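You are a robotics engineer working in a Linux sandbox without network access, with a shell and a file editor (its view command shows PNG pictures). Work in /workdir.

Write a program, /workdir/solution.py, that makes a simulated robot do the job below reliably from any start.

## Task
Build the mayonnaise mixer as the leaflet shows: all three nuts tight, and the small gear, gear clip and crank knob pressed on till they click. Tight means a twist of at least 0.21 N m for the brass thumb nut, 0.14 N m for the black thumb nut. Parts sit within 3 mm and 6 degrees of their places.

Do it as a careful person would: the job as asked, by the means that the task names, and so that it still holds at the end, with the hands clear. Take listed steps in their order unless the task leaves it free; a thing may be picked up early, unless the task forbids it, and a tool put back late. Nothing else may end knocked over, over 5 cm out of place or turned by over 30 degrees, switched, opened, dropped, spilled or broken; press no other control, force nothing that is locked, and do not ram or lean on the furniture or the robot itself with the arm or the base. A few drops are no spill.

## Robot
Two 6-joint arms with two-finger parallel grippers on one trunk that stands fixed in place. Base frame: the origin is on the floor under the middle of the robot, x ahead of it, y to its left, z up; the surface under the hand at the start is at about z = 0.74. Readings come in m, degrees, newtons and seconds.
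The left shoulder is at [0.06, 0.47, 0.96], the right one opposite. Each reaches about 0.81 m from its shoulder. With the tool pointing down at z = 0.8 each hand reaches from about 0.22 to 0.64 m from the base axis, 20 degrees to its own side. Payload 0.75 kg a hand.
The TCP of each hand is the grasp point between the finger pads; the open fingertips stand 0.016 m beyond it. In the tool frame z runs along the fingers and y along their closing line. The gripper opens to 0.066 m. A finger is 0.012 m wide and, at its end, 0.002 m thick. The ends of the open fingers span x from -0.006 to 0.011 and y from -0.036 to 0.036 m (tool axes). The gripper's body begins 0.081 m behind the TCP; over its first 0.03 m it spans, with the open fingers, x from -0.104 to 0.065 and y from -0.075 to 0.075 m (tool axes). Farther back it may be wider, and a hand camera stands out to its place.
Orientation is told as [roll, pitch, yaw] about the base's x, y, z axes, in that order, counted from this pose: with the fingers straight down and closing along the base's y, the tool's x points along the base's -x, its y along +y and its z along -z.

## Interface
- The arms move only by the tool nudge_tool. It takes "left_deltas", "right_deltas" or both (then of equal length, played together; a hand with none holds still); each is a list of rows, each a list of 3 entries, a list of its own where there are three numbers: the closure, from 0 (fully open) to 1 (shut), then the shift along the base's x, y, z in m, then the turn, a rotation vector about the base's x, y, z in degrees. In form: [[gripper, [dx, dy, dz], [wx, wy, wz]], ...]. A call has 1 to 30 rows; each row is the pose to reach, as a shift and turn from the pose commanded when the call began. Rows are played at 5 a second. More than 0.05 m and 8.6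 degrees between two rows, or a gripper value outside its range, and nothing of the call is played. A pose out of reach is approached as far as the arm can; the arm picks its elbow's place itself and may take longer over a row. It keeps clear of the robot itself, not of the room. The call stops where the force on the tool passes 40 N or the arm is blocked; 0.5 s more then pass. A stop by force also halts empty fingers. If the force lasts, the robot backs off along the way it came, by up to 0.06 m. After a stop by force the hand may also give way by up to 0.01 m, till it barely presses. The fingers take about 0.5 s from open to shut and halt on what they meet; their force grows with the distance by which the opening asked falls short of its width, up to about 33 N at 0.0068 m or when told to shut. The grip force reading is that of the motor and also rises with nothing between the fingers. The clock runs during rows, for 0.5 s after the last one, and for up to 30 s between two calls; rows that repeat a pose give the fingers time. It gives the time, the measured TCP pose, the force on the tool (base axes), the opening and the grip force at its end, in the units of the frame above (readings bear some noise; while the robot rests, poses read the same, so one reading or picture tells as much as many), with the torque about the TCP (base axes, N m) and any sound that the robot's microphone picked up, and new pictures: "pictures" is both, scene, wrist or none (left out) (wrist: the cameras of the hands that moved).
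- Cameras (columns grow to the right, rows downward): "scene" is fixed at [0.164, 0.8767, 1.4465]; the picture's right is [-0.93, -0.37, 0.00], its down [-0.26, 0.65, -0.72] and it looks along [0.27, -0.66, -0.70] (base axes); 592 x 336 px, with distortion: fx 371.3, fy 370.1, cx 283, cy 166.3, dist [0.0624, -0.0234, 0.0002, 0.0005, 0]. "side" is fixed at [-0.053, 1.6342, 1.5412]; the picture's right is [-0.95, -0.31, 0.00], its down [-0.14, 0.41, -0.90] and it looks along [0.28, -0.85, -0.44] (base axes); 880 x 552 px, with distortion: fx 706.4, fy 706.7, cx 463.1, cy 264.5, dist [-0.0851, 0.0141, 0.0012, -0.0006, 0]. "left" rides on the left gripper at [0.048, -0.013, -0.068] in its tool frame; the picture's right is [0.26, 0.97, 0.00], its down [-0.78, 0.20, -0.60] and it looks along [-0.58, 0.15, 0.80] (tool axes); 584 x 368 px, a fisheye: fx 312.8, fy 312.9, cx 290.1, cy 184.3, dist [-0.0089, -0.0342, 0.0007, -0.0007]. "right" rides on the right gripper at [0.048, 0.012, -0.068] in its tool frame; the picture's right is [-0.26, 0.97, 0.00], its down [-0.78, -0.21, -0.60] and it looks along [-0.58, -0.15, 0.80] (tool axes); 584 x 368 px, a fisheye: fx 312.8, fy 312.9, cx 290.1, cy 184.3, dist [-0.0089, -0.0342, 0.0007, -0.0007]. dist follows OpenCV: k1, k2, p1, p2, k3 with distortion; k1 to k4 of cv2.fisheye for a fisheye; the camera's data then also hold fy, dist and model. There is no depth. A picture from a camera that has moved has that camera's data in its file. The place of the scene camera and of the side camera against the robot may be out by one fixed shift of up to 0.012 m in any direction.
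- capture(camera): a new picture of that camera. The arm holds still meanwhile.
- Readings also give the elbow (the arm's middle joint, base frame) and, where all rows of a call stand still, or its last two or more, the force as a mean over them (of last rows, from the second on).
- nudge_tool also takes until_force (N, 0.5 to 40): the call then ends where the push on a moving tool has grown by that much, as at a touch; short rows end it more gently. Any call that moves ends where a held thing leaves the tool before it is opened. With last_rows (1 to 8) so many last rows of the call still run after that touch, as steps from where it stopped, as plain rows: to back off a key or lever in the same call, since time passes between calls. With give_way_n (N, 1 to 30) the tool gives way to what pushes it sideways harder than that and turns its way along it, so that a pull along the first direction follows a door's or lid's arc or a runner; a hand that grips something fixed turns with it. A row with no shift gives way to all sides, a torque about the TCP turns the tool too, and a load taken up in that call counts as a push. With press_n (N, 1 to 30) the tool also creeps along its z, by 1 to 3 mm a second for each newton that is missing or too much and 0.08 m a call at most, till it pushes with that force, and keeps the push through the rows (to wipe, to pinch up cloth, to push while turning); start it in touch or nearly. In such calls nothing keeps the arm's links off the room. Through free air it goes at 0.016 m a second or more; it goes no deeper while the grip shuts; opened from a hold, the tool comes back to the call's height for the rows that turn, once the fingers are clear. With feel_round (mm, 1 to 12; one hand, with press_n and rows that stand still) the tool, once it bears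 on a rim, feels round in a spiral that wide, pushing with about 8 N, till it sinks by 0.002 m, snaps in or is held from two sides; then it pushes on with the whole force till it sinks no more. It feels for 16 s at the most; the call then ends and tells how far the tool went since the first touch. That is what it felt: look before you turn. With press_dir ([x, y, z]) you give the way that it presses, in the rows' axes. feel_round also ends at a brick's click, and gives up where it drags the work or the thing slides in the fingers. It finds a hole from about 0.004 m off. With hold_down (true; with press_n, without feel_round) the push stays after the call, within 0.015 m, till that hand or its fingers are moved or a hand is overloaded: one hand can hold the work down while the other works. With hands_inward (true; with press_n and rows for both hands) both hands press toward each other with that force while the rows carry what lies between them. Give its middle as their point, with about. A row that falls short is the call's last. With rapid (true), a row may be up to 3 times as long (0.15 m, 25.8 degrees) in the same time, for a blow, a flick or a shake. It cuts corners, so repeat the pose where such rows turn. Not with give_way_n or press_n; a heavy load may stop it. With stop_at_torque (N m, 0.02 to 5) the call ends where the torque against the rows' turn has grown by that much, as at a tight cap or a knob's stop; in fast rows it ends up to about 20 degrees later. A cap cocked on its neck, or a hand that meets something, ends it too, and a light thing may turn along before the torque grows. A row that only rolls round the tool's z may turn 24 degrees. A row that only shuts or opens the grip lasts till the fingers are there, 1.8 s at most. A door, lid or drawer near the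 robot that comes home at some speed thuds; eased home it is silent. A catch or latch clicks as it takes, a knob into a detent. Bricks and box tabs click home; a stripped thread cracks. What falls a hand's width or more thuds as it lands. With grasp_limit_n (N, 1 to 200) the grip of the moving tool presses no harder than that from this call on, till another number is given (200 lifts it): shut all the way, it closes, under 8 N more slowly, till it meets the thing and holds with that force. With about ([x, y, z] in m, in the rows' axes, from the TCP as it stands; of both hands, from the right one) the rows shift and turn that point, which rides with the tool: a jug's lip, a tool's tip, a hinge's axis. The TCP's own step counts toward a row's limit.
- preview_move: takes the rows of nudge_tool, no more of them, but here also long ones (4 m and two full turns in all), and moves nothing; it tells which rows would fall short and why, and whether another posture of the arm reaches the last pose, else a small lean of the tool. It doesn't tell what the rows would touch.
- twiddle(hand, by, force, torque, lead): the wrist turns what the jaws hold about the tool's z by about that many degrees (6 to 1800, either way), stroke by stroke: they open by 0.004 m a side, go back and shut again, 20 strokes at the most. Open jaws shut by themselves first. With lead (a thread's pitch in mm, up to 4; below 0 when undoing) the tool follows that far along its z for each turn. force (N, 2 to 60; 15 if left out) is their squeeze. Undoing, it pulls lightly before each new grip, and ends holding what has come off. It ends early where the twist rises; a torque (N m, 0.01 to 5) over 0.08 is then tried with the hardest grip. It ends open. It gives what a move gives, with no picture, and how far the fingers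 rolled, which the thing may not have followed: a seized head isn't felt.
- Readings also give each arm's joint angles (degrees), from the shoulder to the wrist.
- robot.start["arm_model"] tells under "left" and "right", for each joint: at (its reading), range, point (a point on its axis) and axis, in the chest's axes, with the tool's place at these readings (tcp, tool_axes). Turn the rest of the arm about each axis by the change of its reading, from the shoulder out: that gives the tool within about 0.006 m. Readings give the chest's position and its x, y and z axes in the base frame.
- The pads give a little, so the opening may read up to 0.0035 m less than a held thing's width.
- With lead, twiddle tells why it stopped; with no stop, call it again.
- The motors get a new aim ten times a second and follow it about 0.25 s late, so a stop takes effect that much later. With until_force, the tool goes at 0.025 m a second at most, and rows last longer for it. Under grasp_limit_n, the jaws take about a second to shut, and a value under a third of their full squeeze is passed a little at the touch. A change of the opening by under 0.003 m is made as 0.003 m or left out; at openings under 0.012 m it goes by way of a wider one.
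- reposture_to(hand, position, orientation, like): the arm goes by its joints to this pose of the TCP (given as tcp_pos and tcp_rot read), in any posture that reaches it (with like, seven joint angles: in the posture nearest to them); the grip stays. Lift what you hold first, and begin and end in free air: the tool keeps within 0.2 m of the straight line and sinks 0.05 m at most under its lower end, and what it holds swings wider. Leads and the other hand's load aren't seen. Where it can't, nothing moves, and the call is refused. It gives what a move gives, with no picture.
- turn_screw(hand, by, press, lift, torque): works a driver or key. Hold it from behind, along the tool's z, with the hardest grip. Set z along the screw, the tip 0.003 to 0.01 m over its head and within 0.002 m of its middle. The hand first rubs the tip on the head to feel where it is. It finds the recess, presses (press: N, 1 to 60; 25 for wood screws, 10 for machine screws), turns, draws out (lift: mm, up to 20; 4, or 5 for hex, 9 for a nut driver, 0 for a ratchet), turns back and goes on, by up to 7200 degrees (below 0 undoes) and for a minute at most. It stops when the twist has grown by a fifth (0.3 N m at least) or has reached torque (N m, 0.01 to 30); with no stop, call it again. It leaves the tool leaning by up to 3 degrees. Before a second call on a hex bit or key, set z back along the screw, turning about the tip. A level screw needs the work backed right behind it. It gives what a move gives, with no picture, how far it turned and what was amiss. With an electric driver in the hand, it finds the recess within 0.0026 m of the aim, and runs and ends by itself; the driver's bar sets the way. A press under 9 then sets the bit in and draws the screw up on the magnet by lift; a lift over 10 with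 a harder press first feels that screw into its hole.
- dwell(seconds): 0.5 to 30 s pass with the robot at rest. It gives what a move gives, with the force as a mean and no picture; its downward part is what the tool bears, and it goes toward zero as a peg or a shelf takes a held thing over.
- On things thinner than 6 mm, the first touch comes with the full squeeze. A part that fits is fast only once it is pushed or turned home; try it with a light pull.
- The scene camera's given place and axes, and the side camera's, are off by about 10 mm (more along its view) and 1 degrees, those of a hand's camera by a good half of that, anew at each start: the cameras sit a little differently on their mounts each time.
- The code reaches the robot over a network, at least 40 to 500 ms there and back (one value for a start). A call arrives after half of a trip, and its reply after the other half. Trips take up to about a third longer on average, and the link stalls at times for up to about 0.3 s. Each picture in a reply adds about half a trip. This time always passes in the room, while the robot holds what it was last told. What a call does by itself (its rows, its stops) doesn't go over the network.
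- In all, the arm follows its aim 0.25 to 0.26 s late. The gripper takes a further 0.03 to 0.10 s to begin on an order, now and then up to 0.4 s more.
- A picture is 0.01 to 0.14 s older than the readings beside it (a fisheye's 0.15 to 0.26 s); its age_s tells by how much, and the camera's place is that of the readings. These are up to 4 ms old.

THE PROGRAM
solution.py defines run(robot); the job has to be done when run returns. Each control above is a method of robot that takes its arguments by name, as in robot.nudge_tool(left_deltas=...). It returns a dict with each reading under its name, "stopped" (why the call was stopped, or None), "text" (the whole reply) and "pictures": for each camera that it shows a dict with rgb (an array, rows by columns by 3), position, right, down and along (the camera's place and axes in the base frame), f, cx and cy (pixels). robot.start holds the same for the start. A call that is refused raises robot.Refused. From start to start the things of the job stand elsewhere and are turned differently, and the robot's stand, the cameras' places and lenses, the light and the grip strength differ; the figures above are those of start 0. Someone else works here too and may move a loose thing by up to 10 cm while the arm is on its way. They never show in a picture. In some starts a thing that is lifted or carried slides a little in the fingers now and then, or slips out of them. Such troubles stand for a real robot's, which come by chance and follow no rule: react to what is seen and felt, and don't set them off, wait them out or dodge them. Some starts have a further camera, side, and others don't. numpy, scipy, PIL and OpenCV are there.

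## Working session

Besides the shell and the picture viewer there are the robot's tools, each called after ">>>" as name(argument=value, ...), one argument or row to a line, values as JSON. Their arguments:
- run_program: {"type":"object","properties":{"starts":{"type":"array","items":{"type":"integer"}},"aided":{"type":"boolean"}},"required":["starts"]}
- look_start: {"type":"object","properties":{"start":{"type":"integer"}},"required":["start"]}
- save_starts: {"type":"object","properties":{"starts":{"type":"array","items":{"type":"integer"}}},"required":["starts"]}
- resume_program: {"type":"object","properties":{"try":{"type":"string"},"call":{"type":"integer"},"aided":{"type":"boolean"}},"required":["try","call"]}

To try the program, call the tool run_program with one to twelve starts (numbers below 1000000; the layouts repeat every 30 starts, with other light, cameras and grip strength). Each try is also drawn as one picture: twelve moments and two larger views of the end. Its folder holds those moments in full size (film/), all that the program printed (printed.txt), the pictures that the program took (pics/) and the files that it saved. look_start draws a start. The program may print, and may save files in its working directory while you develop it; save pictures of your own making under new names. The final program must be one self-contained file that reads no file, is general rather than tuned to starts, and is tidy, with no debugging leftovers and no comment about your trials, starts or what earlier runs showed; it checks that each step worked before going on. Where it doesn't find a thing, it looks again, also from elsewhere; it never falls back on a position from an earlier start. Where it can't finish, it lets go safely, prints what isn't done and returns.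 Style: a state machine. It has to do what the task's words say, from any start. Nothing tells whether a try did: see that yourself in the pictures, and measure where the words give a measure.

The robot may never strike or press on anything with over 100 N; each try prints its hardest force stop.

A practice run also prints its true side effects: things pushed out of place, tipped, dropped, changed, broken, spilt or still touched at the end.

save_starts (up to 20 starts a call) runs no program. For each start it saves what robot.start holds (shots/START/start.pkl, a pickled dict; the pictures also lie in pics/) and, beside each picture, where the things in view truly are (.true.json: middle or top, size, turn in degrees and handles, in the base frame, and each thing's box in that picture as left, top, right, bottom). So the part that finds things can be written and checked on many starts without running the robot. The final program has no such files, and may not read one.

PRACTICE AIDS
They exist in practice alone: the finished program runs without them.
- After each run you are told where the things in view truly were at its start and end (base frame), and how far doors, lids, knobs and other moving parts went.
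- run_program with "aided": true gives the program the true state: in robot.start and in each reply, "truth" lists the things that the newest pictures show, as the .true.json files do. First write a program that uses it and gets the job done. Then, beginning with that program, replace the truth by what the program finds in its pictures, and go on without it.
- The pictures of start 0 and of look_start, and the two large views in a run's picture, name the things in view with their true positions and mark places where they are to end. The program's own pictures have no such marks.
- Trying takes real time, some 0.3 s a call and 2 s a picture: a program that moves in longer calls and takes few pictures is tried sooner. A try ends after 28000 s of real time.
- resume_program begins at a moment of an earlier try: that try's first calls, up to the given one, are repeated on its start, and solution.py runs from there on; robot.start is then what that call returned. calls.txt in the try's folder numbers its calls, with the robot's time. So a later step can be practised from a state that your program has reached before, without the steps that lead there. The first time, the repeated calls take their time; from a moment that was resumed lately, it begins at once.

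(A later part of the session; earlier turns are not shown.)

```bash
cd /workdir; ls; wc -l src/* dev/*.py
```

```text
dev
old
pics
runs
shots
solution.py
src
start0
v
   107 src/10_geometry.py
   324 src/20_vision.py
    79 src/30_shapes.py
   152 src/35_parts.py
   223 src/40_arm.py
   160 src/50_planning.py
    97 src/60_calibration.py
   261 src/65_finding.py
   144 src/70_handling.py
   604 src/80_assembly.py
    49 dev/aid.py
    24 dev/an_lag.py
    50 dev/an_lag2.py
    68 dev/base0.py
    22 dev/build.py
    56 dev/cal_base.py
    18 dev/cal_base2.py
     9 dev/cal_base3.py
    12 dev/cal_base4.py
    29 dev/cal_base5.py
    34 dev/cal_base6.py
    44 dev/cal_finger.py
    86 dev/cal_parts.py
    18 dev/check_test.py
    17 dev/closeups.py
    15 dev/data_sum.py
    19 dev/find_test.py
    77 dev/harness.py
    22 dev/label.py
   124 dev/lib.py
     5 dev/m1.py
    42 dev/m2.py
    39 dev/m_close.py
    10 dev/m_data.py
    23 dev/m_stair.py
    15 dev/mont.py
    15 dev/moved.py
    56 dev/old_arm.py
    19 dev/pin_data.py
    26 dev/plan_test.py
     3 dev/sub.py
    13 dev/t.py
  3210 total
```

```bash
cd /workdir; cat src/80_assembly.py
```

```text
# ----------------------------------------------------------------------------
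# The job, as a state machine: each state is a method that gives the next one.
# ----------------------------------------------------------------------------
PITCH, THREAD = 1.25, 7.5    # of the nuts: how far they sink in a turn, and in all
FREE_TURN = 2070    # the degrees that a nut turns before it comes near its seat
TIGHT = {'brass nut': 0.21, 'black nut': 0.14}    # N m
SEARCH_ORDER = (('deck', 'large gear', 'collar', 'middle gear'), ('lemon dripper', 'oil dripper', 'knob', 'brass nut'),
                ('jar',), ('beater',), ('small gear', 'black nut', 'needle', 'clip'))
MOST_SETBACKS = 14    # for one thing


@dataclass(eq=False)
class Thing:
    """One of the kit's parts, and its step in the leaflet."""
    part: Part
    parent: object    # the thing that it sits on; None for the base
    seat: np.ndarray    # its pose on that thing
    depth: float    # how far it slides on or in
    rise: float    # how far over its seat it is clear of everything
    joint: str
    pose: np.ndarray = None    # None while it is in a hand or hasn't been found
    placed: bool = False
    fast: bool = False
    done: bool = False
    turned: float = 0.0
    fell: bool = False
    setbacks: int = 0
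    searches: int = 0
    stopovers: int = 0
    doubts: int = 0    # how often it was found wanting in its place
    missed_at: tuple = ()    # the spots where it was looked for in vain

    @property
    def place(self):
        return self.seat if self.parent is None else self.parent.pose @ self.seat

    @property
    def middle(self):
        return apply(self.pose, self.part.middle)

    @property
    def tilts(self):
        return tuple(sorted({*self.part.tilts, *(self.part.tumbles if self.fell or len(self.missed_at) > 1 else ())}))


def kit():
    """The things in the order of the leaflet's steps."""
    def thing(name, parent, at, depth, joint='rest', rise=0):
        things.append(Thing(PARTS[name], parent, pose(at), depth, max(depth, rise) + 12, joint))
        return things[-1]
    things = []
    jar = thing('jar', None, (0, 0, BASE_TOP), 5)
    thing('beater', jar, (0, 0, 5), 20.5)
    thing('collar', jar, (0, 0, 68), 7)
    deck = thing('deck', None, (0, 0, POST_TOP), 23)
    for at in POSTS[:2]:
        thing('brass nut', None, (*at, POST_TOP + 10), 11.1, 'screw')
    thing('small gear', deck, (0, 0, 10), 16, 'press')
    thing('middle gear', deck, (33.1, 0, 10), 18)
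    thing('clip', deck, (33.1, 0, 20), 8, 'press')
    crank = thing('large gear', deck, (93.8, 0, 10), 32)
    thing('black nut', deck, (93.8, 0, 32), 10, 'screw')
    thing('knob', crank, (*CRANK_PIN, 10), 12.5, 'press')
    cups = [thing(name, deck, (-28, y, -1.3), 11.1) for name, y in (('oil dripper', 24), ('lemon dripper', -24))]
    for cup in cups:
        thing('needle', cup, (0, 0, 10), 14, rise=40)
    return things


def thread_height(nut):
    return nut.place[2, 3] + max(THREAD - PITCH * nut.turned / 360, 0)


class Scene:
    """What is known of the table, and the looking that keeps it known."""

    def __init__(self, robot):
        origin = find_mixer(robot)
        self.hands = [Hand(robot, name, origin) for name in SIDE]
        self.hand = self.hands[1]
        self.things = kit()
        self.clutter = upright(ROOM_FOR_PARTS, ROOM_FOR_LEAFLET)

    def named(self, name):
        return next(thing for thing in self.things if thing.part.name == name)

    def shapes(self, *but):
        return [(thing.part.shape, thing.pose) for thing in self.things if thing.pose is not None and thing not in but]

    def hiders(self, *but):
        return upright(BASE, *STANDS) + self.shapes(*but)

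    def obstacles(self, *but):
        robot = pose(np.mean([hand.errors[:3] - hand.shoulder for hand in self.hands], 0))
        return upright(*SURFACES) + [(ROBOT_PLATE, robot)] + self.clutter + self.hiders(*but)

    def neighbours(self, thing, within):
        """The loose things next to one, the nearest first."""
        gaps = {other: distances(apply(other.pose, other.part.shape.skin), [(thing.part.shape, thing.pose)], within).min()
                for other in self.things if other is not thing and other.pose is not None and not other.placed}
        return sorted((other for other in gaps if gaps[other] < within), key=gaps.get)

    def use(self, hand):
        """Makes room for that hand."""
        if self.hand is not hand:
            park(self.hand, self.obstacles())
        self.hand = hand

    def look_at(self, at, distance, count=1, steepness=0.85, but=None):
        """Pictures of a spot from several sides, as near to that distance as a hand can get."""
        obstacles, hiders = self.obstacles(), self.hiders(but)
        for further in (0, 45, 105, 180):
            for hand in sorted(self.hands, key=lambda hand: norm(hand.errors[:2] - at[:2]) - 120 * (hand is self.hand)):
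                q, sides = lookouts(hand, at, distance + further, obstacles)
                if len(q) < 20:
                    continue
                self.use(hand)
                hidden = np.any([shape.hides(apply(inv(T), at + 200 * sides), apply(inv(T), at)) for shape, T in hiders], 0)
                views, cost = [], 5 * np.abs(sides[:, 2] - steepness) + 4 * hidden
                for _ in range(count):
                    choice = np.argmin(cost + 0.3 * effort(hand, q))
                    views.append(look_from(hand, q[choice], obstacles))
                    cost += 3 * np.maximum(0, 1 - angle(sides, sides[choice]) / 45)
                return views
        return []

    def look_over(self, xs, ys, distance, steepness):
        """Pictures of the table at a grid of spots, from well above what may lie there."""
        known, self.clutter = self.clutter, self.clutter + upright(ROOM_FOR_PARTS)
        try:
            return [view for k, y in enumerate(ys[::-SIDE[self.hand.name]]) for x in xs[::(-1) ** k]
                    for view in self.look_at(np.array([x, y, 0]), distance, steepness=steepness)]
        finally:
            self.clutter = known

    def find(self, charts, things):
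        """Gives each of the things the best fit in the charts that no other thing has a better claim to."""
        for names in SEARCH_ORDER:
            wanted, claims = [thing for thing in things if thing.part.name in names], []
            for part, thing in {thing.part: thing for thing in wanted}.items():
                count = sum(other.part is part for other in wanted) + len(thing.missed_at)
                for fit in (fit for chart in charts for fit in search_chart(chart, part, count, self.hiders() + self.clutter, thing.tilts)):
                    doubts = sum(norm(apply(fit.pose, part.middle) - at) < 25 for at in thing.missed_at)
                    doubts += 2 * overlaps(part, fit.pose, self.clutter) + 0.5 * (off_tray(apply(fit.pose, part.middle)) > 70)
                    claims.append((fit.score * 0.7 ** doubts, part, rested(part, fit.pose)))
            for score, part, T in sorted(claims, key=lambda claim: -claim[0]):
                thing = next((thing for thing in wanted if thing.part is part and thing.pose is None), None)
                note('claim', part.name, score, apply(T, part.middle), bool(thing)) if score > 0.2 and not overlaps(part, T, upright(BASE) + self.shapes()) else 0
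                if thing and score > 0.2 and not overlaps(part, T, upright(BASE) + self.shapes()):
                    thing.pose = T

    def spot(self, thing, views, least=0.33):
        """Looks for a loose thing close to where it was last seen. False if it isn't there."""
        part, others = thing.part, self.hiders(thing)
        fit = best_fit(views, part, [(1.0, thing.pose)] + search_near(views, part, thing.middle, 14, others, thing.tilts), others)
        note('spot', part.name, fit.score, fit.count, apply(fit.pose, part.middle) - thing.middle, angle(fit.pose[:3, 2], Z), above_ground(part, fit.pose))
        if fit.score > least:
            thing.pose = rested(part, fit.pose)
        return fit.score > least

    def follow_mixer(self, views, thing):
        """Allows for a slip of the tray on the table. The deck shows it, and before the deck is on, the base."""
        deck = self.named('deck')
        shape, T = (deck.part.shape, deck.pose) if deck.done else (BASE, np.eye(4))
        others = [pair for pair in self.shapes() if pair[0] is not shape]
        fit = max((fit_shape(views, shape, T, [4, 4, 1.5, 0.2, 0.2, 1.5], reach, others) for reach in (8, 18)), key=lambda fit: fit.score)
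        note('mixer', fit.score, fit.count, twist(fit.pose, T))
        if fit.score > 0.5 and fit.count > 300 and thing is not deck:
            for view in views:
                view.pose = T @ inv(fit.pose) @ view.pose
            back = inv(shift(*fit.pose[:2, 3]) @ spin(2, heading(fit.pose[:3, 0]))) @ shift(*T[:2, 3]) @ spin(2, heading(T[:3, 0]))
            for hand in self.hands if np.linalg.norm(apply(back, BASE.skin) - BASE.skin, axis=1).max() > 1.8 else ():
                hand.errors[:4] = *apply(back, hand.errors[:3]), hand.errors[3] + heading(back[:3, 0])

    def follow_crank(self, views):
        """Sees where the crank's pin is, as the large gear is free to turn."""
        gear = self.named('large gear')
        others = self.hiders(gear)
        fit = turned_to_pin(views, gear.part, refit(views, gear.part, gear.pose, others).pose, others)
        note('crank', fit.score, heading(fit.pose[:3, 0]), heading(gear.pose[:3, 0]))
        if fit.score > 0.4:
            gear.pose = gear.pose @ spin(2, heading(fit.pose[:3, 0]) - heading(gear.pose[:3, 0]))

    def takes(self, thing, obstacles):
        return holds(self.hands, thing.part, thing.pose @ thing.part.spins, LIFT, obstacles, 0.5)

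    def can_take(self, thing, obstacles):
        return min(hold.cost for hold in self.takes(thing, obstacles)) < 12


class Assembly:
    def __init__(self, robot):
        self.robot = robot
        self.scene = Scene(robot)
        self.step = self.scene.things[0]    # the thing whose turn it is
        self.thing = self.grip = self.taken = self.goal = None    # the thing in work, and how it is taken and put
        self.stopover = False
        self.clicks = 0
        self.stroke, self.stops = (0, 0), 0    # on a nut: where it begins and its length; how many in a row the twist ended

    @property
    def hand(self):
        return self.scene.hand

    def run(self, state):
        while state:
            note('STATE', state.__name__, self.step.part.name)
            checkpoint((self, state.__name__), state.__name__)
            try:
                state = state()
            except (Trouble, self.robot.Refused) as trouble:
                print(f'Setback: {trouble}.')
                note('SETBACK', trouble)
                self.step.setbacks += 1
                over = self.step.setbacks - MOST_SETBACKS
                state = self.recover if over < 0 else self.give_up if over < 3 else None

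    # Getting to know the arms and the table

    def get_ready(self):
        for hand in self.scene.hands:
            self.scene.use(hand)
            calibrate(hand, self.scene.obstacles())
        return self.survey

    def survey(self):
        scene = self.scene
        views = scene.look_over((-100, 110), np.linspace(-480, 540, 9), 260, 1.0)
        for hand in scene.hands:
            hand.cast[:] = colour_cast([view for view in views if view.hand is hand])
        chart, leaflet = Chart(views, (-205, -580), (300, 720)), find_leaflet(views)
        scene.clutter = upright(ROOM_FOR_LEAFLET) if leaflet is None else [(LEAFLET.shape, leaflet)]
        scene.find([chart], [thing for thing in scene.things if thing.part.name in SEARCH_ORDER[0]])
        scene.clutter += chart.cloth(scene.hiders())
        scene.find([chart], [thing for thing in scene.things if thing.pose is None])
        for first, second in zip(scene.things, scene.things[1:]):
            if first.part is second.part and second.pose is not None and first.middle[1] < second.middle[1]:
                first.pose, second.pose = second.pose, first.pose
        return self.choose_part

    # Finding the next part

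    def choose_part(self):
        """The next part is that of the next step. Before the deck goes on, what it would shut in is moved."""
        scene = self.scene
        waiting = [thing for thing in scene.things if not thing.done]
        if not waiting:
            return self.finish
        self.step = self.thing = step = waiting[0]
        if step.placed:
            return self.check_part
        if step.part.name == 'deck':
            for thing in waiting[1:]:
                if thing.pose is not None and not thing.stopovers and distances(thing.middle[None], upright(BASE), 90)[0] < 80:
                    if not scene.can_take(thing, upright(*SURFACES, BASE) + [(step.part.shape, step.place)]):
                        return self.set_aside(thing)
        return self.search_part if step.pose is None else self.look_at_part

    def set_aside(self, thing):
        self.thing = thing
        thing.stopovers += 1
        return self.look_at_part

    def look_at_part(self):
        scene, thing = self.scene, self.thing
        misses = len(thing.missed_at)
        views = scene.look_at(thing.middle, 125 + 0.43 * thing.part.size, 2, (0.85, 0.95, 0.75)[misses % 3], thing)
        if not views or not scene.spot(thing, views, max(0.33 - 0.02 * misses, 0.26)):
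            thing.missed_at += (thing.middle,)
            thing.pose = None
            raise Trouble(f'the {thing.part.name} is not where it was')
        for other in scene.neighbours(thing, 45):
            if other.part.size < 200:
                scene.spot(other, views)
        return self.plan_move

    def search_part(self):
        """Looks round the spot where the part was, and every other time over the whole table."""
        scene, thing = self.scene, self.thing
        thing.searches += 1
        if thing.missed_at and thing.searches % 2:
            x, y, _ = thing.missed_at[-1]
            views = scene.look_over((x - 55, x + 55), (y - 60, y + 60), 230, 1.0)
            low, high = (max(x - 170, -215), y - 170), (x + 170, y + 170)
        else:
            views = scene.look_over((-125, 0, 140), np.linspace(-520, 580, 9), 250, (0.95, 0.85, 0.75)[thing.searches % 3])
            low, high = (-215, -680), (340, 760)
        charts = [Chart(views, low, high)]
        if thing.fell and scene.named('deck').placed:
            charts.append(Chart(views, (-90, -120), (150, 120), DECK_TOP))
        scene.find(charts, [thing])
        if thing.pose is None:
            raise Trouble(f'the {thing.part.name} is not to be seen')
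        return self.look_at_part

    # Moving it

    def goals_of(self, thing):
        """The poses that the thing may have in its place, and what speaks against each. The crank's pin is to
        point ahead as in the leaflet, unless that is too far for the hands."""
< truncated lines 301-327 >
...ct + 2.5 - 3 * thing.stopovers:
                take, self.goal, self.stopover, direct = first, rest, True, cost
        if not np.isfinite(direct):
            raise Trouble(f'there is no way to move the {part.name}')
        scene.use(take.hand)
        self.grip, thing.pose = take.grip, take.pose
        return self.take_part

    def make_room(self):
        """Sets aside a neighbour that keeps the fingers from the part."""
        scene, thing = self.scene, self.thing
        near = [other for other in scene.neighbours(thing, 110) if other is not self.step and other.stopovers < 3]
        for group in [[other] for other in near] + [near[:2], near]:
            if group and scene.can_take(thing, scene.obstacles(*group)):
                for other in group:
                    if scene.can_take(other, scene.obstacles()):
                        return self.set_aside(other)
        raise Trouble(f'there is no way to take the {thing.part.name}')

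    def take_part(self):
        scene, thing, part, hand, grip = self.scene, self.thing, self.thing.part, self.hand, self.grip
        hand.set_opening(grip.opening)
        view = look_from(hand, hand.joints_for(thing.pose @ grip.pose @ shift(z=-STANDOFF)), scene.obstacles())
        fit = refit([view], part, thing.pose, scene.hiders(thing), 1.5, 1.5)
        note('last look', fit.score, fit.count, twist(fit.pose @ pose(grip.touch), thing.pose @ pose(grip.touch)))
        if fit.score < 0.3:
            raise Trouble(f'the {part.name} is not before the fingers')
        thing.pose = fit.pose
        tool = thing.pose @ grip.pose
        go_straight(hand, tool @ shift(z=-20))
        hand.settle(tool @ shift(z=-20), (0, 0, 10), 1.2, 2)
        go_straight(hand, tool, 6)
        hand.settle(tool, (0, 0, 10), 1.5, 2)
        work_fingers(hand, 0)
        note('gripped', hand.opening, grip.width, twist(np.eye(4), inv(hand.tool) @ tool), hand.squeeze)
        if not holding(hand, grip):
            raise Trouble(f'the fingers missed the {part.name}')
        hand.load = part.shape, squared(inv(hand.tool) @ thing.pose, grip)
        thing.pose, thing.missed_at, thing.searches = None, (), 0
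        go_straight(hand, shift(z=LIFT) @ hand.tool, 8, rest=2, pictures='wrist')
        measure_load(hand, part, grip)
        return self.put_down if self.stopover else self.carry_part

    def bring_over(self, goal, rise, higher=12):
        """Carries the part to that height over a pose, and sees how it is held then."""
        hand = self.hand
        travel(hand, hand.joints_for(tool_for(hand, goal, rise + higher)), self.scene.obstacles())
        go_straight(hand, tool_for(hand, goal, rise), 8, rest=2, pictures='wrist')
        measure_load(hand, self.thing.part, self.grip)

    def put_down(self):
        hand, goal = self.hand, self.goal
        self.bring_over(goal, 20)
        hand.steer(tool_for(hand, goal, 5), hand.load[1][:3, 3])
        hand.steer(tool_for(hand, goal, -1), hand.load[1][:3, 3], 2.0, touching=True)
        if height_over(hand, goal) > 0.5:
            bear_down(hand, goal, 2.5)
        note('put down', twist(hand.tool @ hand.load[1], goal))
        self.thing.stopovers += self.thing is self.step
        self.let_go()
        return self.choose_part

    def carry_part(self):
        scene, thing, hand, grip = self.scene, self.thing, self.hand, self.grip
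        goals = self.goal @ thing.part.spins
        cost = access(hand, goals @ inv(hand.load[1]), grip.opening, thing.rise, scene.obstacles())
        goal = goals[cost.argmin()]
        self.bring_over(goal, thing.rise, 45 if thing.part.name == 'collar' else 12)
        shape, T = (thing.parent.part.shape, thing.parent.pose) if thing.parent else (BASE, np.eye(4))
        fit = fit_shape([hand.view()], shape, T, [1, 1, 1, 0.3, 0.3, 0.3], 6, [pair for pair in scene.hiders() if pair[0] is not shape],
                        pivot=apply(inv(T), goal[:3, 3]))
        note('parent', fit.score, fit.count, twist(fit.pose @ inv(T) @ goal, goal))
        self.goal = fit.pose @ inv(T) @ goal if fit.score > 0.35 else goal
        return self.fit_part

    # Fitting it

    def fit_part(self):
        thing, hand = self.thing, self.hand
        self.clicks = hand.clicks
        if not slide_on(hand, self.goal, thing.depth, THREAD + 1.4 if thing.joint == 'screw' else max(thing.depth - 3.3, 1.6)):
            raise Trouble(f'the {thing.part.name} does not go on')
        return {'rest': self.seat_part, 'press': self.press_part, 'screw': self.start_nut}[thing.joint]

    def let_go(self):
        hand = self.hand
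        self.thing.pose, hand.load = hand.tool @ hand.load[1], None
        ease(hand)
        work_fingers(hand, self.grip.opening)
        back_off(hand)

    def seat_part(self):
        thing = self.thing
        if not push_home(self.hand, self.goal, 2.5):
            raise Trouble(f'the {thing.part.name} does not go home')
        thing.placed = thing.fast = True
        self.let_go()
        return self.check_part

    def press_part(self):
        thing, hand = self.thing, self.hand
        if not push_home(hand, self.goal, 3.5):
            raise Trouble(f'the {thing.part.name} does not go home')
        thing.placed, thing.fast = True, press_down(hand, self.goal, np.arange(9, hand.squeeze, 4), self.clicks)
        self.let_go()
        thing.pose = self.goal
        return self.check_part

    def press_top(self):
        """Presses the part home with the fingertips, which takes no grip."""
        scene, thing = self.scene, self.thing
        top = thing.pose @ shift(z=thing.part.shape.skin[:, 2].max())
        tools, corners = pressing_tools(top)
        costs = np.array([access(hand, shift(z=3) @ tools, 3, 15, scene.obstacles()) + (angle(tools[:, :3, 2], -Z) / 35) ** 2 for hand in scene.hands])
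        k, choice = np.unravel_index(costs.argmin(), costs.shape)
        if not np.isfinite(costs.min()):
            raise Trouble(f'there is no way to press the {thing.part.name}')
        hand, tool, corner = scene.hands[k], tools[choice], corners[choice]
        scene.use(hand)
        hand.set_opening(3)
        view = look_from(hand, hand.joints_for(shift(z=18) @ tool), scene.obstacles())
        fit = refit([view], thing.part, thing.pose, scene.hiders(thing), 1.0, 0.3)
        note('top', hand.name, angle(tool[:3, 2], -Z), fit.score, twist(fit.pose, thing.pose))
        tool = pose(fit.pose[:3, 3] - thing.pose[:3, 3]) @ tool
        hand.steer(shift(z=4) @ tool, corner)
        hand.settle(shift(z=4) @ tool, corner)
        hand.steer(tool, corner, 2.0, touching=True)
        hand.load = Shape(), pose(corner)
        try:
            thing.fast = press_down(hand, tool @ pose(corner), (5, 12, 18, 24, 30, 35), hand.clicks)
        finally:
            hand.load = None
        go_straight(hand, shift(z=25) @ hand.tool, 8)
        if not thing.fast:
            self.doubt('did not click', thing.pose)
        return self.check_part

    def start_nut(self):
        """Turns the nut onto its thread as far as the hand can from where it is."""
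        thing, hand, goal = self.thing, self.hand, self.goal
        centre, G = shift(z=height_over(hand, goal)) @ goal, inv(hand.load[1])
        begin, length = longest_stroke(hand, centre, G, self.grip.width, self.scene.obstacles())
        thing.placed, thing.turned = True, float(np.clip(length - begin % 360, 0, 180))
        note('first stroke', begin, length, thing.turned, height_over(hand, goal))
        if thing.turned:
            sweep(hand, centre, G, 0, -thing.turned, PITCH * thing.turned / 360, touching=True, push=hand.bearing(2, hand.load[1][:3, 3]))
        self.let_go()
        thing.pose = shift(z=THREAD - PITCH * thing.turned / 360) @ goal
        return self.check_part

    def reach_for_nut(self):
        """Brings the fingers round the nut in the way that gives the longest stroke."""
        scene, thing, part = self.scene, self.thing, self.thing.part
        obstacles, centre = scene.obstacles(thing), thing.pose
        hand, grip, (begin, length) = max(
            ((hand, grip, longest_stroke(hand, centre, grip.pose, grip.opening, obstacles))
             for hand in scene.hands for grip in part.grips if grip.opening > grip.width + 10 and abs(grip.lean) < 80),
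            key=lambda way: way[2][1] - 60 * way[1].cost + 20 * (way[0] is self.hand))
        note('strokes', hand.name, grip.lean, length)
        if length < 20:
            raise Trouble(f'there is no room to turn the {part.name}')
        scene.use(hand)
        hand.set_opening(grip.opening)
        view = look_from(hand, hand.joints_for(centre @ spin(2, begin) @ grip.pose @ shift(z=-STANDOFF)), scene.obstacles())
        fit = refit([view], part, centre, scene.hiders(thing), 1.0, 0.5)
        note('nut', fit.score, twist(fit.pose, centre))
        self.goal = pose((*fit.pose[:2, 3], thread_height(thing)), centre[:3, :3])
        self.grip, self.stroke, self.stops = grip, (begin, length), 0
        go_straight(hand, self.goal @ spin(2, begin) @ grip.pose, 6)
        return self.turn_nut

    def turn_nut(self):
        """Makes one stroke. The nut is tight once the twist has ended two in a row, the second at once. Near the seat
        the strokes are slow, since the hand swings back by what it overruns a stop, and the last motion is forward."""
        thing, hand, grip, centre, (begin, length) = self.thing, self.hand, self.grip, self.goal, self.stroke
        hand.settle(centre @ spin(2, begin) @ grip.pose, (0, 0, 10), 1.2, 2)
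        work_fingers(hand, 0)
        if not holding(hand, grip):
            raise Trouble(f'the fingers missed the {thing.part.name}')
        slow = self.stops or thing.turned > FREE_TURN - 10
        stroke = min(length, 35 if slow else FREE_TURN - thing.turned)
        torque = TIGHT[thing.part.name] * (1.17 if thing.turned < FREE_TURN + 300 else 1.03) if slow else 0.16
        reply = sweep(hand, centre, grip.pose, begin, begin - stroke, PITCH * stroke / 360, 2.0 if slow else 7.8, touching=True, stop_at_torque=torque)
        turned = wrap(begin - stroke / 2 - heading((inv(centre) @ hand.tool @ inv(grip.pose))[:3, 0])) + stroke / 2
        self.stops = self.stops + (1 if slow else 0.5) if 'torque' in (reply['stopped'] or '') else 0
        thing.fast = self.stops >= 2 and turned < 15
        thing.turned += turned
        centre[2, 3] = thing.pose[2, 3] = thread_height(thing)
        note('stroke', turned, thing.turned, twist(hand.tool, centre @ spin(2, begin - turned) @ grip.pose)[:3], reply[hand.name + '_torque'][2], hand.squeeze, str(reply['stopped'])[:16], reply.get('heard', ''), yaw_of(thing))
        if thing.fast:
            sweep(hand, centre, grip.pose, begin - turned, begin - turned - 6, pace=2.0, touching=True)
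            note('last bit', hand.reply[hand.name + '_torque'][2], hand.reply.get('heard', ''), yaw_of(thing))
        work_fingers(hand, grip.opening)
        if thing.fast:
            back_off(hand)
            return self.check_part
        if thing.turned > FREE_TURN + 500 + 60 * thing.setbacks:
            raise Trouble(f'the {thing.part.name} does not get tight')
        sweep(hand, centre, grip.pose, begin - turned, begin, pace=16, rapid=True)
        return self.turn_nut

    # Checking it

    def check_part(self):
        """Sees that the part is in its place; a click has told that already. One that isn't fast is made fast."""
        scene, thing, part = self.scene, self.thing, self.thing.part
        views = scene.look_at(thing.middle, 150 + 0.3 * part.size, 2, (0.8, 0.9, 0.7)[thing.setbacks % 3], thing)
        scene.follow_mixer(views, thing)
        if scene.named('large gear').placed and not scene.named('knob').done:
            scene.follow_crank(views)
        fit = refit(views, part, thing.pose, scene.hiders(thing), 2.5, 3)
        off, tilt = fit.pose[:3, 3] - thing.place[:3, 3], angle(fit.pose[:3, 2], Z)
        note('CHECK', part.name, fit.score, fit.count, off, tilt, truth_of(self, thing))
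        if thing.fast and thing.joint == 'press':
            off[:] = 0
        elif fit.score < 0.3 or norm(off[:2]) > 4.5 or tilt > 6 or off[2] > 3 + THREAD * (thing.joint == 'screw'):
            self.doubt('is not in its place', fit.pose if fit.score > 0.3 else None)
        thing.done = thing.fast = thing.fast and off[2] < 3
        off *= (part.name != 'deck', part.name != 'deck', not thing.fast)
        thing.pose = pose(thing.place[:3, 3] + off) @ spin(2, heading(fit.pose[:3, 0]) * (part.name != 'deck'))
        return self.choose_part if thing.done else self.reach_for_nut if thing.joint == 'screw' else self.press_top

    def doubt(self, fault, seen):
        """A part that is found wanting twice is taken anew from where it is seen."""
        thing = self.thing
        thing.doubts += 1
        if thing.doubts % 2 == 0:
            thing.missed_at, thing.fell = (thing.middle,), True
            thing.pose, thing.placed, thing.fast = seen, False, False
        raise Trouble(f'the {thing.part.name} {fault}')

    # Setbacks, and the end

    def recover(self):
        """Gets the hand clear, and goes on from how things are."""
        scene, thing, hand = self.scene, self.thing, self.hand
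        if thing is None:
            return self.get_ready
        if hand.load and holding(hand, self.grip) and not thing.placed:
            ease(hand)
            back_off(hand)
            return self.put_down if self.stopover else self.carry_part
        if hand.load:
            thing.fell, thing.missed_at = True, (apply(hand.tool @ hand.load[1], thing.part.middle),)
        if hand.closure == 1:
            hand.load = None
            work_fingers(hand, self.grip.opening)
        if clearance(hand.tool[None], moving_points(hand), scene.obstacles())[0] < 15:
            back_off(hand)
        return self.choose_part

    def give_up(self):
        """Puts down what the hand holds."""
        scene, hand, part = self.scene, self.hand, self.thing and self.thing.part
        if hand.load and holding(hand, self.grip):
            poses = np.concatenate([resting_poses(part, tilt, scene.hiders() + scene.clutter).reshape(-1, 4, 4) for tilt in part.rests or part.tilts])
            self.goal = poses[access(hand, poses @ inv(hand.load[1]), self.grip.opening, LIFT, scene.obstacles()).argmin()]
            back_off(hand)
            self.put_down()
        elif hand.closure == 1:
            hand.load = None
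            work_fingers(hand, self.grip.opening)
            back_off(hand)
        return self.finish

    def finish(self):
        park(self.hand, self.scene.obstacles())


def run(robot):
    try:
        job = Assembly(robot)
    except Trouble as trouble:
        print(f'Nothing is done: {trouble}.')
        return
    job.run(job.get_ready)
    left = [thing.part.name for thing in job.scene.things if not thing.done]
    print('Not done: ' + ', '.join(left) + '.' if left else 'The mixer is built.')
```

```bash
cd /workdir; sed -n 298,330p src/80_assembly.py; cat src/70_handling.py
```

```text
    def goals_of(self, thing):
        """The poses that the thing may have in its place, and what speaks against each. The crank's pin is to
        point ahead as in the leaflet, unless that is too far for the hands."""
        if thing.part.name != 'large gear':
            return thing.place @ thing.part.spins, 0.0
        ways = np.arange(0, 360, 30)
        goals = thing.place @ spin(2, ways)
        far = np.min([np.linalg.norm(apply(goals, (*CRANK_PIN, 0))[:, :2] - hand.errors[:2], axis=1) for hand in self.scene.hands], 0)
        return goals, 7.0 * (ways > 0) + np.maximum(far - 735, 0) / 4

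    def plan_move(self):
        """Takes the part straight to its place if one hand can do that well, else by way of the tray."""
        scene, thing, part = self.scene, self.thing, self.thing.part
        takes = scene.takes(thing, scene.obstacles())
        if not np.isfinite(min(hold.cost for hold in takes)):
            return self.make_room
        obstacles, direct = scene.obstacles(thing), np.inf
        if thing is self.step:
            goals, extra = self.goals_of(thing)
            gives = holds(scene.hands, part, goals, thing.rise, obstacles + [(part.shape, goals[0])], 1.0, extra)
            take, give = min(zip(takes, gives), key=lambda pair: pair[0].cost + pair[1].cost)
            direct, self.goal, self.stopover = take.cost + give.cost, give.pose, False
            note('plan', take.hand.name, direct, 'least', min(hold.cost for hold in takes), min(hold.cost for hold in gives), 'lean', take.grip.lean, take.grip.touch, take.grip.opening)
        else:
            gives = [Hold(grip.cost, hand, grip, None) for hand in scene.hands for grip in part.grips]
            obstacles += [(Shape().tube(90, 0, 160), shift(*at[:2])) for at in (np.zeros(3), self.step.middle)]
        if direct > min(hold.cost for hold in takes) + min(hold.cost for hold in gives) + 3.5 + 3 * thing.stopovers:
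            cost, first, rest = plan_stopover(part, takes, gives, scene.hiders(thing) + scene.clutter, obstacles)
            note('stopover', cost, first and (first.hand.name, first.grip.lean, rest[:3, 3].round(), angle(rest[:3, 2], Z).round()))
            if cost < direct + 2.5 - 3 * thing.stopovers:
                take, self.goal, self.stopover, direct = first, rest, True, cost
        if not np.isfinite(direct):
            raise Trouble(f'there is no way to move the {part.name}')
# ----------------------------------------------------------------------------
# What a hand does with a part.
# ----------------------------------------------------------------------------
def work_fingers(hand, width, **options):
    hand.set_opening(width)
    return hand.nudge([np.zeros(6)], **options)


def go_straight(hand, T, step=12.0, **options):
    reply = hand.straight_to(T, step, **options)
    if reply['stopped'] or hand.fell_short:
        raise Trouble(f'the {hand.name} hand did not get through ({reply["stopped"] or "out of reach"})')
    return reply


def squared(held, grip):
    """The pose of a part in the tool frame once the pads have centred it and set it square."""
    touch = apply(held, grip.touch)
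    closing = held[:3, :3] @ grip.pose[:3, 1]
    return shift(y=-touch[1]) @ swing(closing, Y, touch) @ held


def holding(hand, grip):
    return hand.closure == 1 and abs(hand.opening - grip.width + 1.2) < 2.2


def measure_load(hand, part, grip):
    """Finds where the part is in the fingers; it may have slid or swung between the pads."""
    view, held = hand.view(), hand.load[1]
    view.pose, view.blockers = hand.mount, view.blockers[:1]
    down, touch = -hand.tool[2, :3] * (1, 0, 1), apply(held, grip.touch)

    def fit(slide, swung):
        guess = pose(slide * down) @ turn(swung * Y, touch) @ held
        found = fit_shape([view], part.shape, guess, [1.5, 0.4, 1.5, 1.5, 4, 2], 10, pivot=grip.touch, axes=held[:3, :3].T)
        found.score -= 0.04 * bool(slide or swung)
        return found
    best = max((fit(slide, swung) for slide in (0, 3.5, 7) for swung in (0, -7, 7, -15, 15)), key=lambda found: found.score)
    note('in hand', best.score, best.count, hand.opening, twist(best.pose @ pose(grip.touch), held @ pose(grip.touch)))
    if not holding(hand, grip):
        raise Trouble(f'the {part.name} is not in the fingers')
    if best.score > 0.3:
        hand.load = part.shape, best.pose


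def height_over(hand, goal):
    """How far the held part is above its goal."""
    return float((hand.tool @ hand.load[1])[2, 3] - goal[2, 3])


def tool_for(hand, goal, above=0.0):
    return shift(z=above) @ goal @ inv(hand.load[1])


def bear_down(hand, goal, force, circle=0.0, **options):
    """Pushes the held part straight down from the height where it is. It goes round its goal in a widening
    spiral meanwhile if a radius is given."""
    tip = hand.load[1][:3, 3]
    miss = (goal[:3, 3] - apply(hand.tool, tip)) * (1, 1, 0)
    turns = np.linspace(0, 3, 22) if circle else np.zeros(1)
    spiral = circle * np.sqrt(turns / 3)[:, None] * spin(2, 360 * turns)[:, :3, 0]
    path = hand.joints + hand.wrist_step(tip, miss + np.vstack([[np.zeros(3)] * 2, spiral, [np.zeros(3)]]))
    hand.side[1] = 1
    ramp = np.minimum(np.arange(1, len(path) + 1) / 3, 1)[:, None]
    return hand.follow(path, push=ramp * hand.bearing(force, tip), touching=True, **options)


def slide_on(hand, goal, depth, entered):
    """Lowers the held part onto its peg or into its hole, which begins at that height over the goal. False if it
    doesn't get down to the height at which it has entered."""
    tip = hand.load[1][:3, 3]
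    hand.steer(tool_for(hand, goal, depth + 3.5), tip)
    hand.settle(tool_for(hand, goal, depth + 3), tip)
    note('aimed', twist(hand.tool @ hand.load[1], goal))
    hand.steer(tool_for(hand, goal, max(depth - 4.5, -0.5)), tip, 2.0, touching=True)
    for circle in (0, 2, 3.5, 5):
        note('entering', circle, height_over(hand, goal) - depth, twist(hand.tool @ hand.load[1], goal)[:2])
        if height_over(hand, goal) < entered or hand.reply['stopped']:
            break
        bear_down(hand, goal, 4.5, circle)
    return height_over(hand, goal) < entered


def push_home(hand, goal, within):
    """Takes a part that has entered its place down to its seat. False if it stays further above it than that."""
    tip = hand.load[1][:3, 3]
    if height_over(hand, goal) > 3:
        along = shift(z=-height_over(hand, goal)) @ hand.tool
        hand.steer(blend(along, tool_for(hand, goal), 0.3), tip, 3.0, touching=True)
    for force, circle, near in ((3, 0, 0.8), (6, 1.5, within - 0.8), (9, 2.5, within)):
        note('seating', force, twist(hand.tool @ hand.load[1], goal))
        if height_over(hand, goal) < near:
            break
        bear_down(hand, goal, force, circle)
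    return height_over(hand, goal) < within


def press_down(hand, goal, forces, clicks):
    """Bears down harder and harder till more than so many clicks have been heard, or the fingers slide past the goal."""
    for force in forces:
        if hand.clicks > clicks or height_over(hand, goal) < -3 or hand.reply['stopped']:
            break
        bear_down(hand, goal, force, rest=3)
        note('press', force, twist(hand.tool @ hand.load[1], goal), brief(hand.reply))
    ease(hand)
    return hand.clicks > clicks


def ease(hand):
    """Takes the push off."""
    hand.follow([hand.joints], touching=True)


def back_off(hand):
    """Leaves a place with open fingers along the tool, or with a load straight up, as far as the arm can."""
    hand.straight_to(shift(z=LIFT) @ hand.tool if hand.load else hand.tool @ shift(z=-STANDOFF), 9)


def pressing_tools(top):
    """Tool poses in which the lower corners of the fingertips touch a level top, and each one's corner in the tool frame."""
    way, lean = grid(np.arange(0, 360, 15), np.arange(-60, 61, 10))
    corners = np.column_stack([4 + 5.5 * np.sign(lean), 0 * way, 0 * way + FINGERTIP])
    return top @ spin(2, way) @ spin(1, 180 - lean) @ pose(-corners), corners


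def longest_stroke(hand, centre, G, opening, obstacles):
    """The widest clockwise sweep about the z axis of a pose that the arm can make with the tool at G in it:
    where it begins, and how many degrees it has."""
    ways = -np.arange(0, 360, 5)
    tools = centre @ spin(2, ways) @ G
    q = hand.joints_for(tools)
    ok = (hand.margin(q) > 2) & (q[:, 2] > 38) & (q[:, 4] > 22)
    ok[ok] = clearance(tools[ok], gripper_points(opening), obstacles, 14.0) > 1.5
    goes_on = np.tile(ok & np.roll(ok, -1) & (np.abs(np.roll(q, -1, 0) - q).max(1) < 16), 2)
    lengths = [np.argmin(goes_on[k:]) for k in range(len(ways))]
    return ways[np.argmax(lengths)], 5 * max(lengths)


def sweep(hand, centre, G, begin, end, sink=0.0, pace=7.8, **options):
    """Turns the tool about the z axis of a pose, from one way to another, while it sinks."""
    shares = np.linspace(0, 1, 2 + int(abs(end - begin) / pace))[1:]
    return hand.follow(hand.joints_for(shift(z=-sink * shares) @ centre @ spin(2, begin + (end - begin) * shares) @ G), **options)
```

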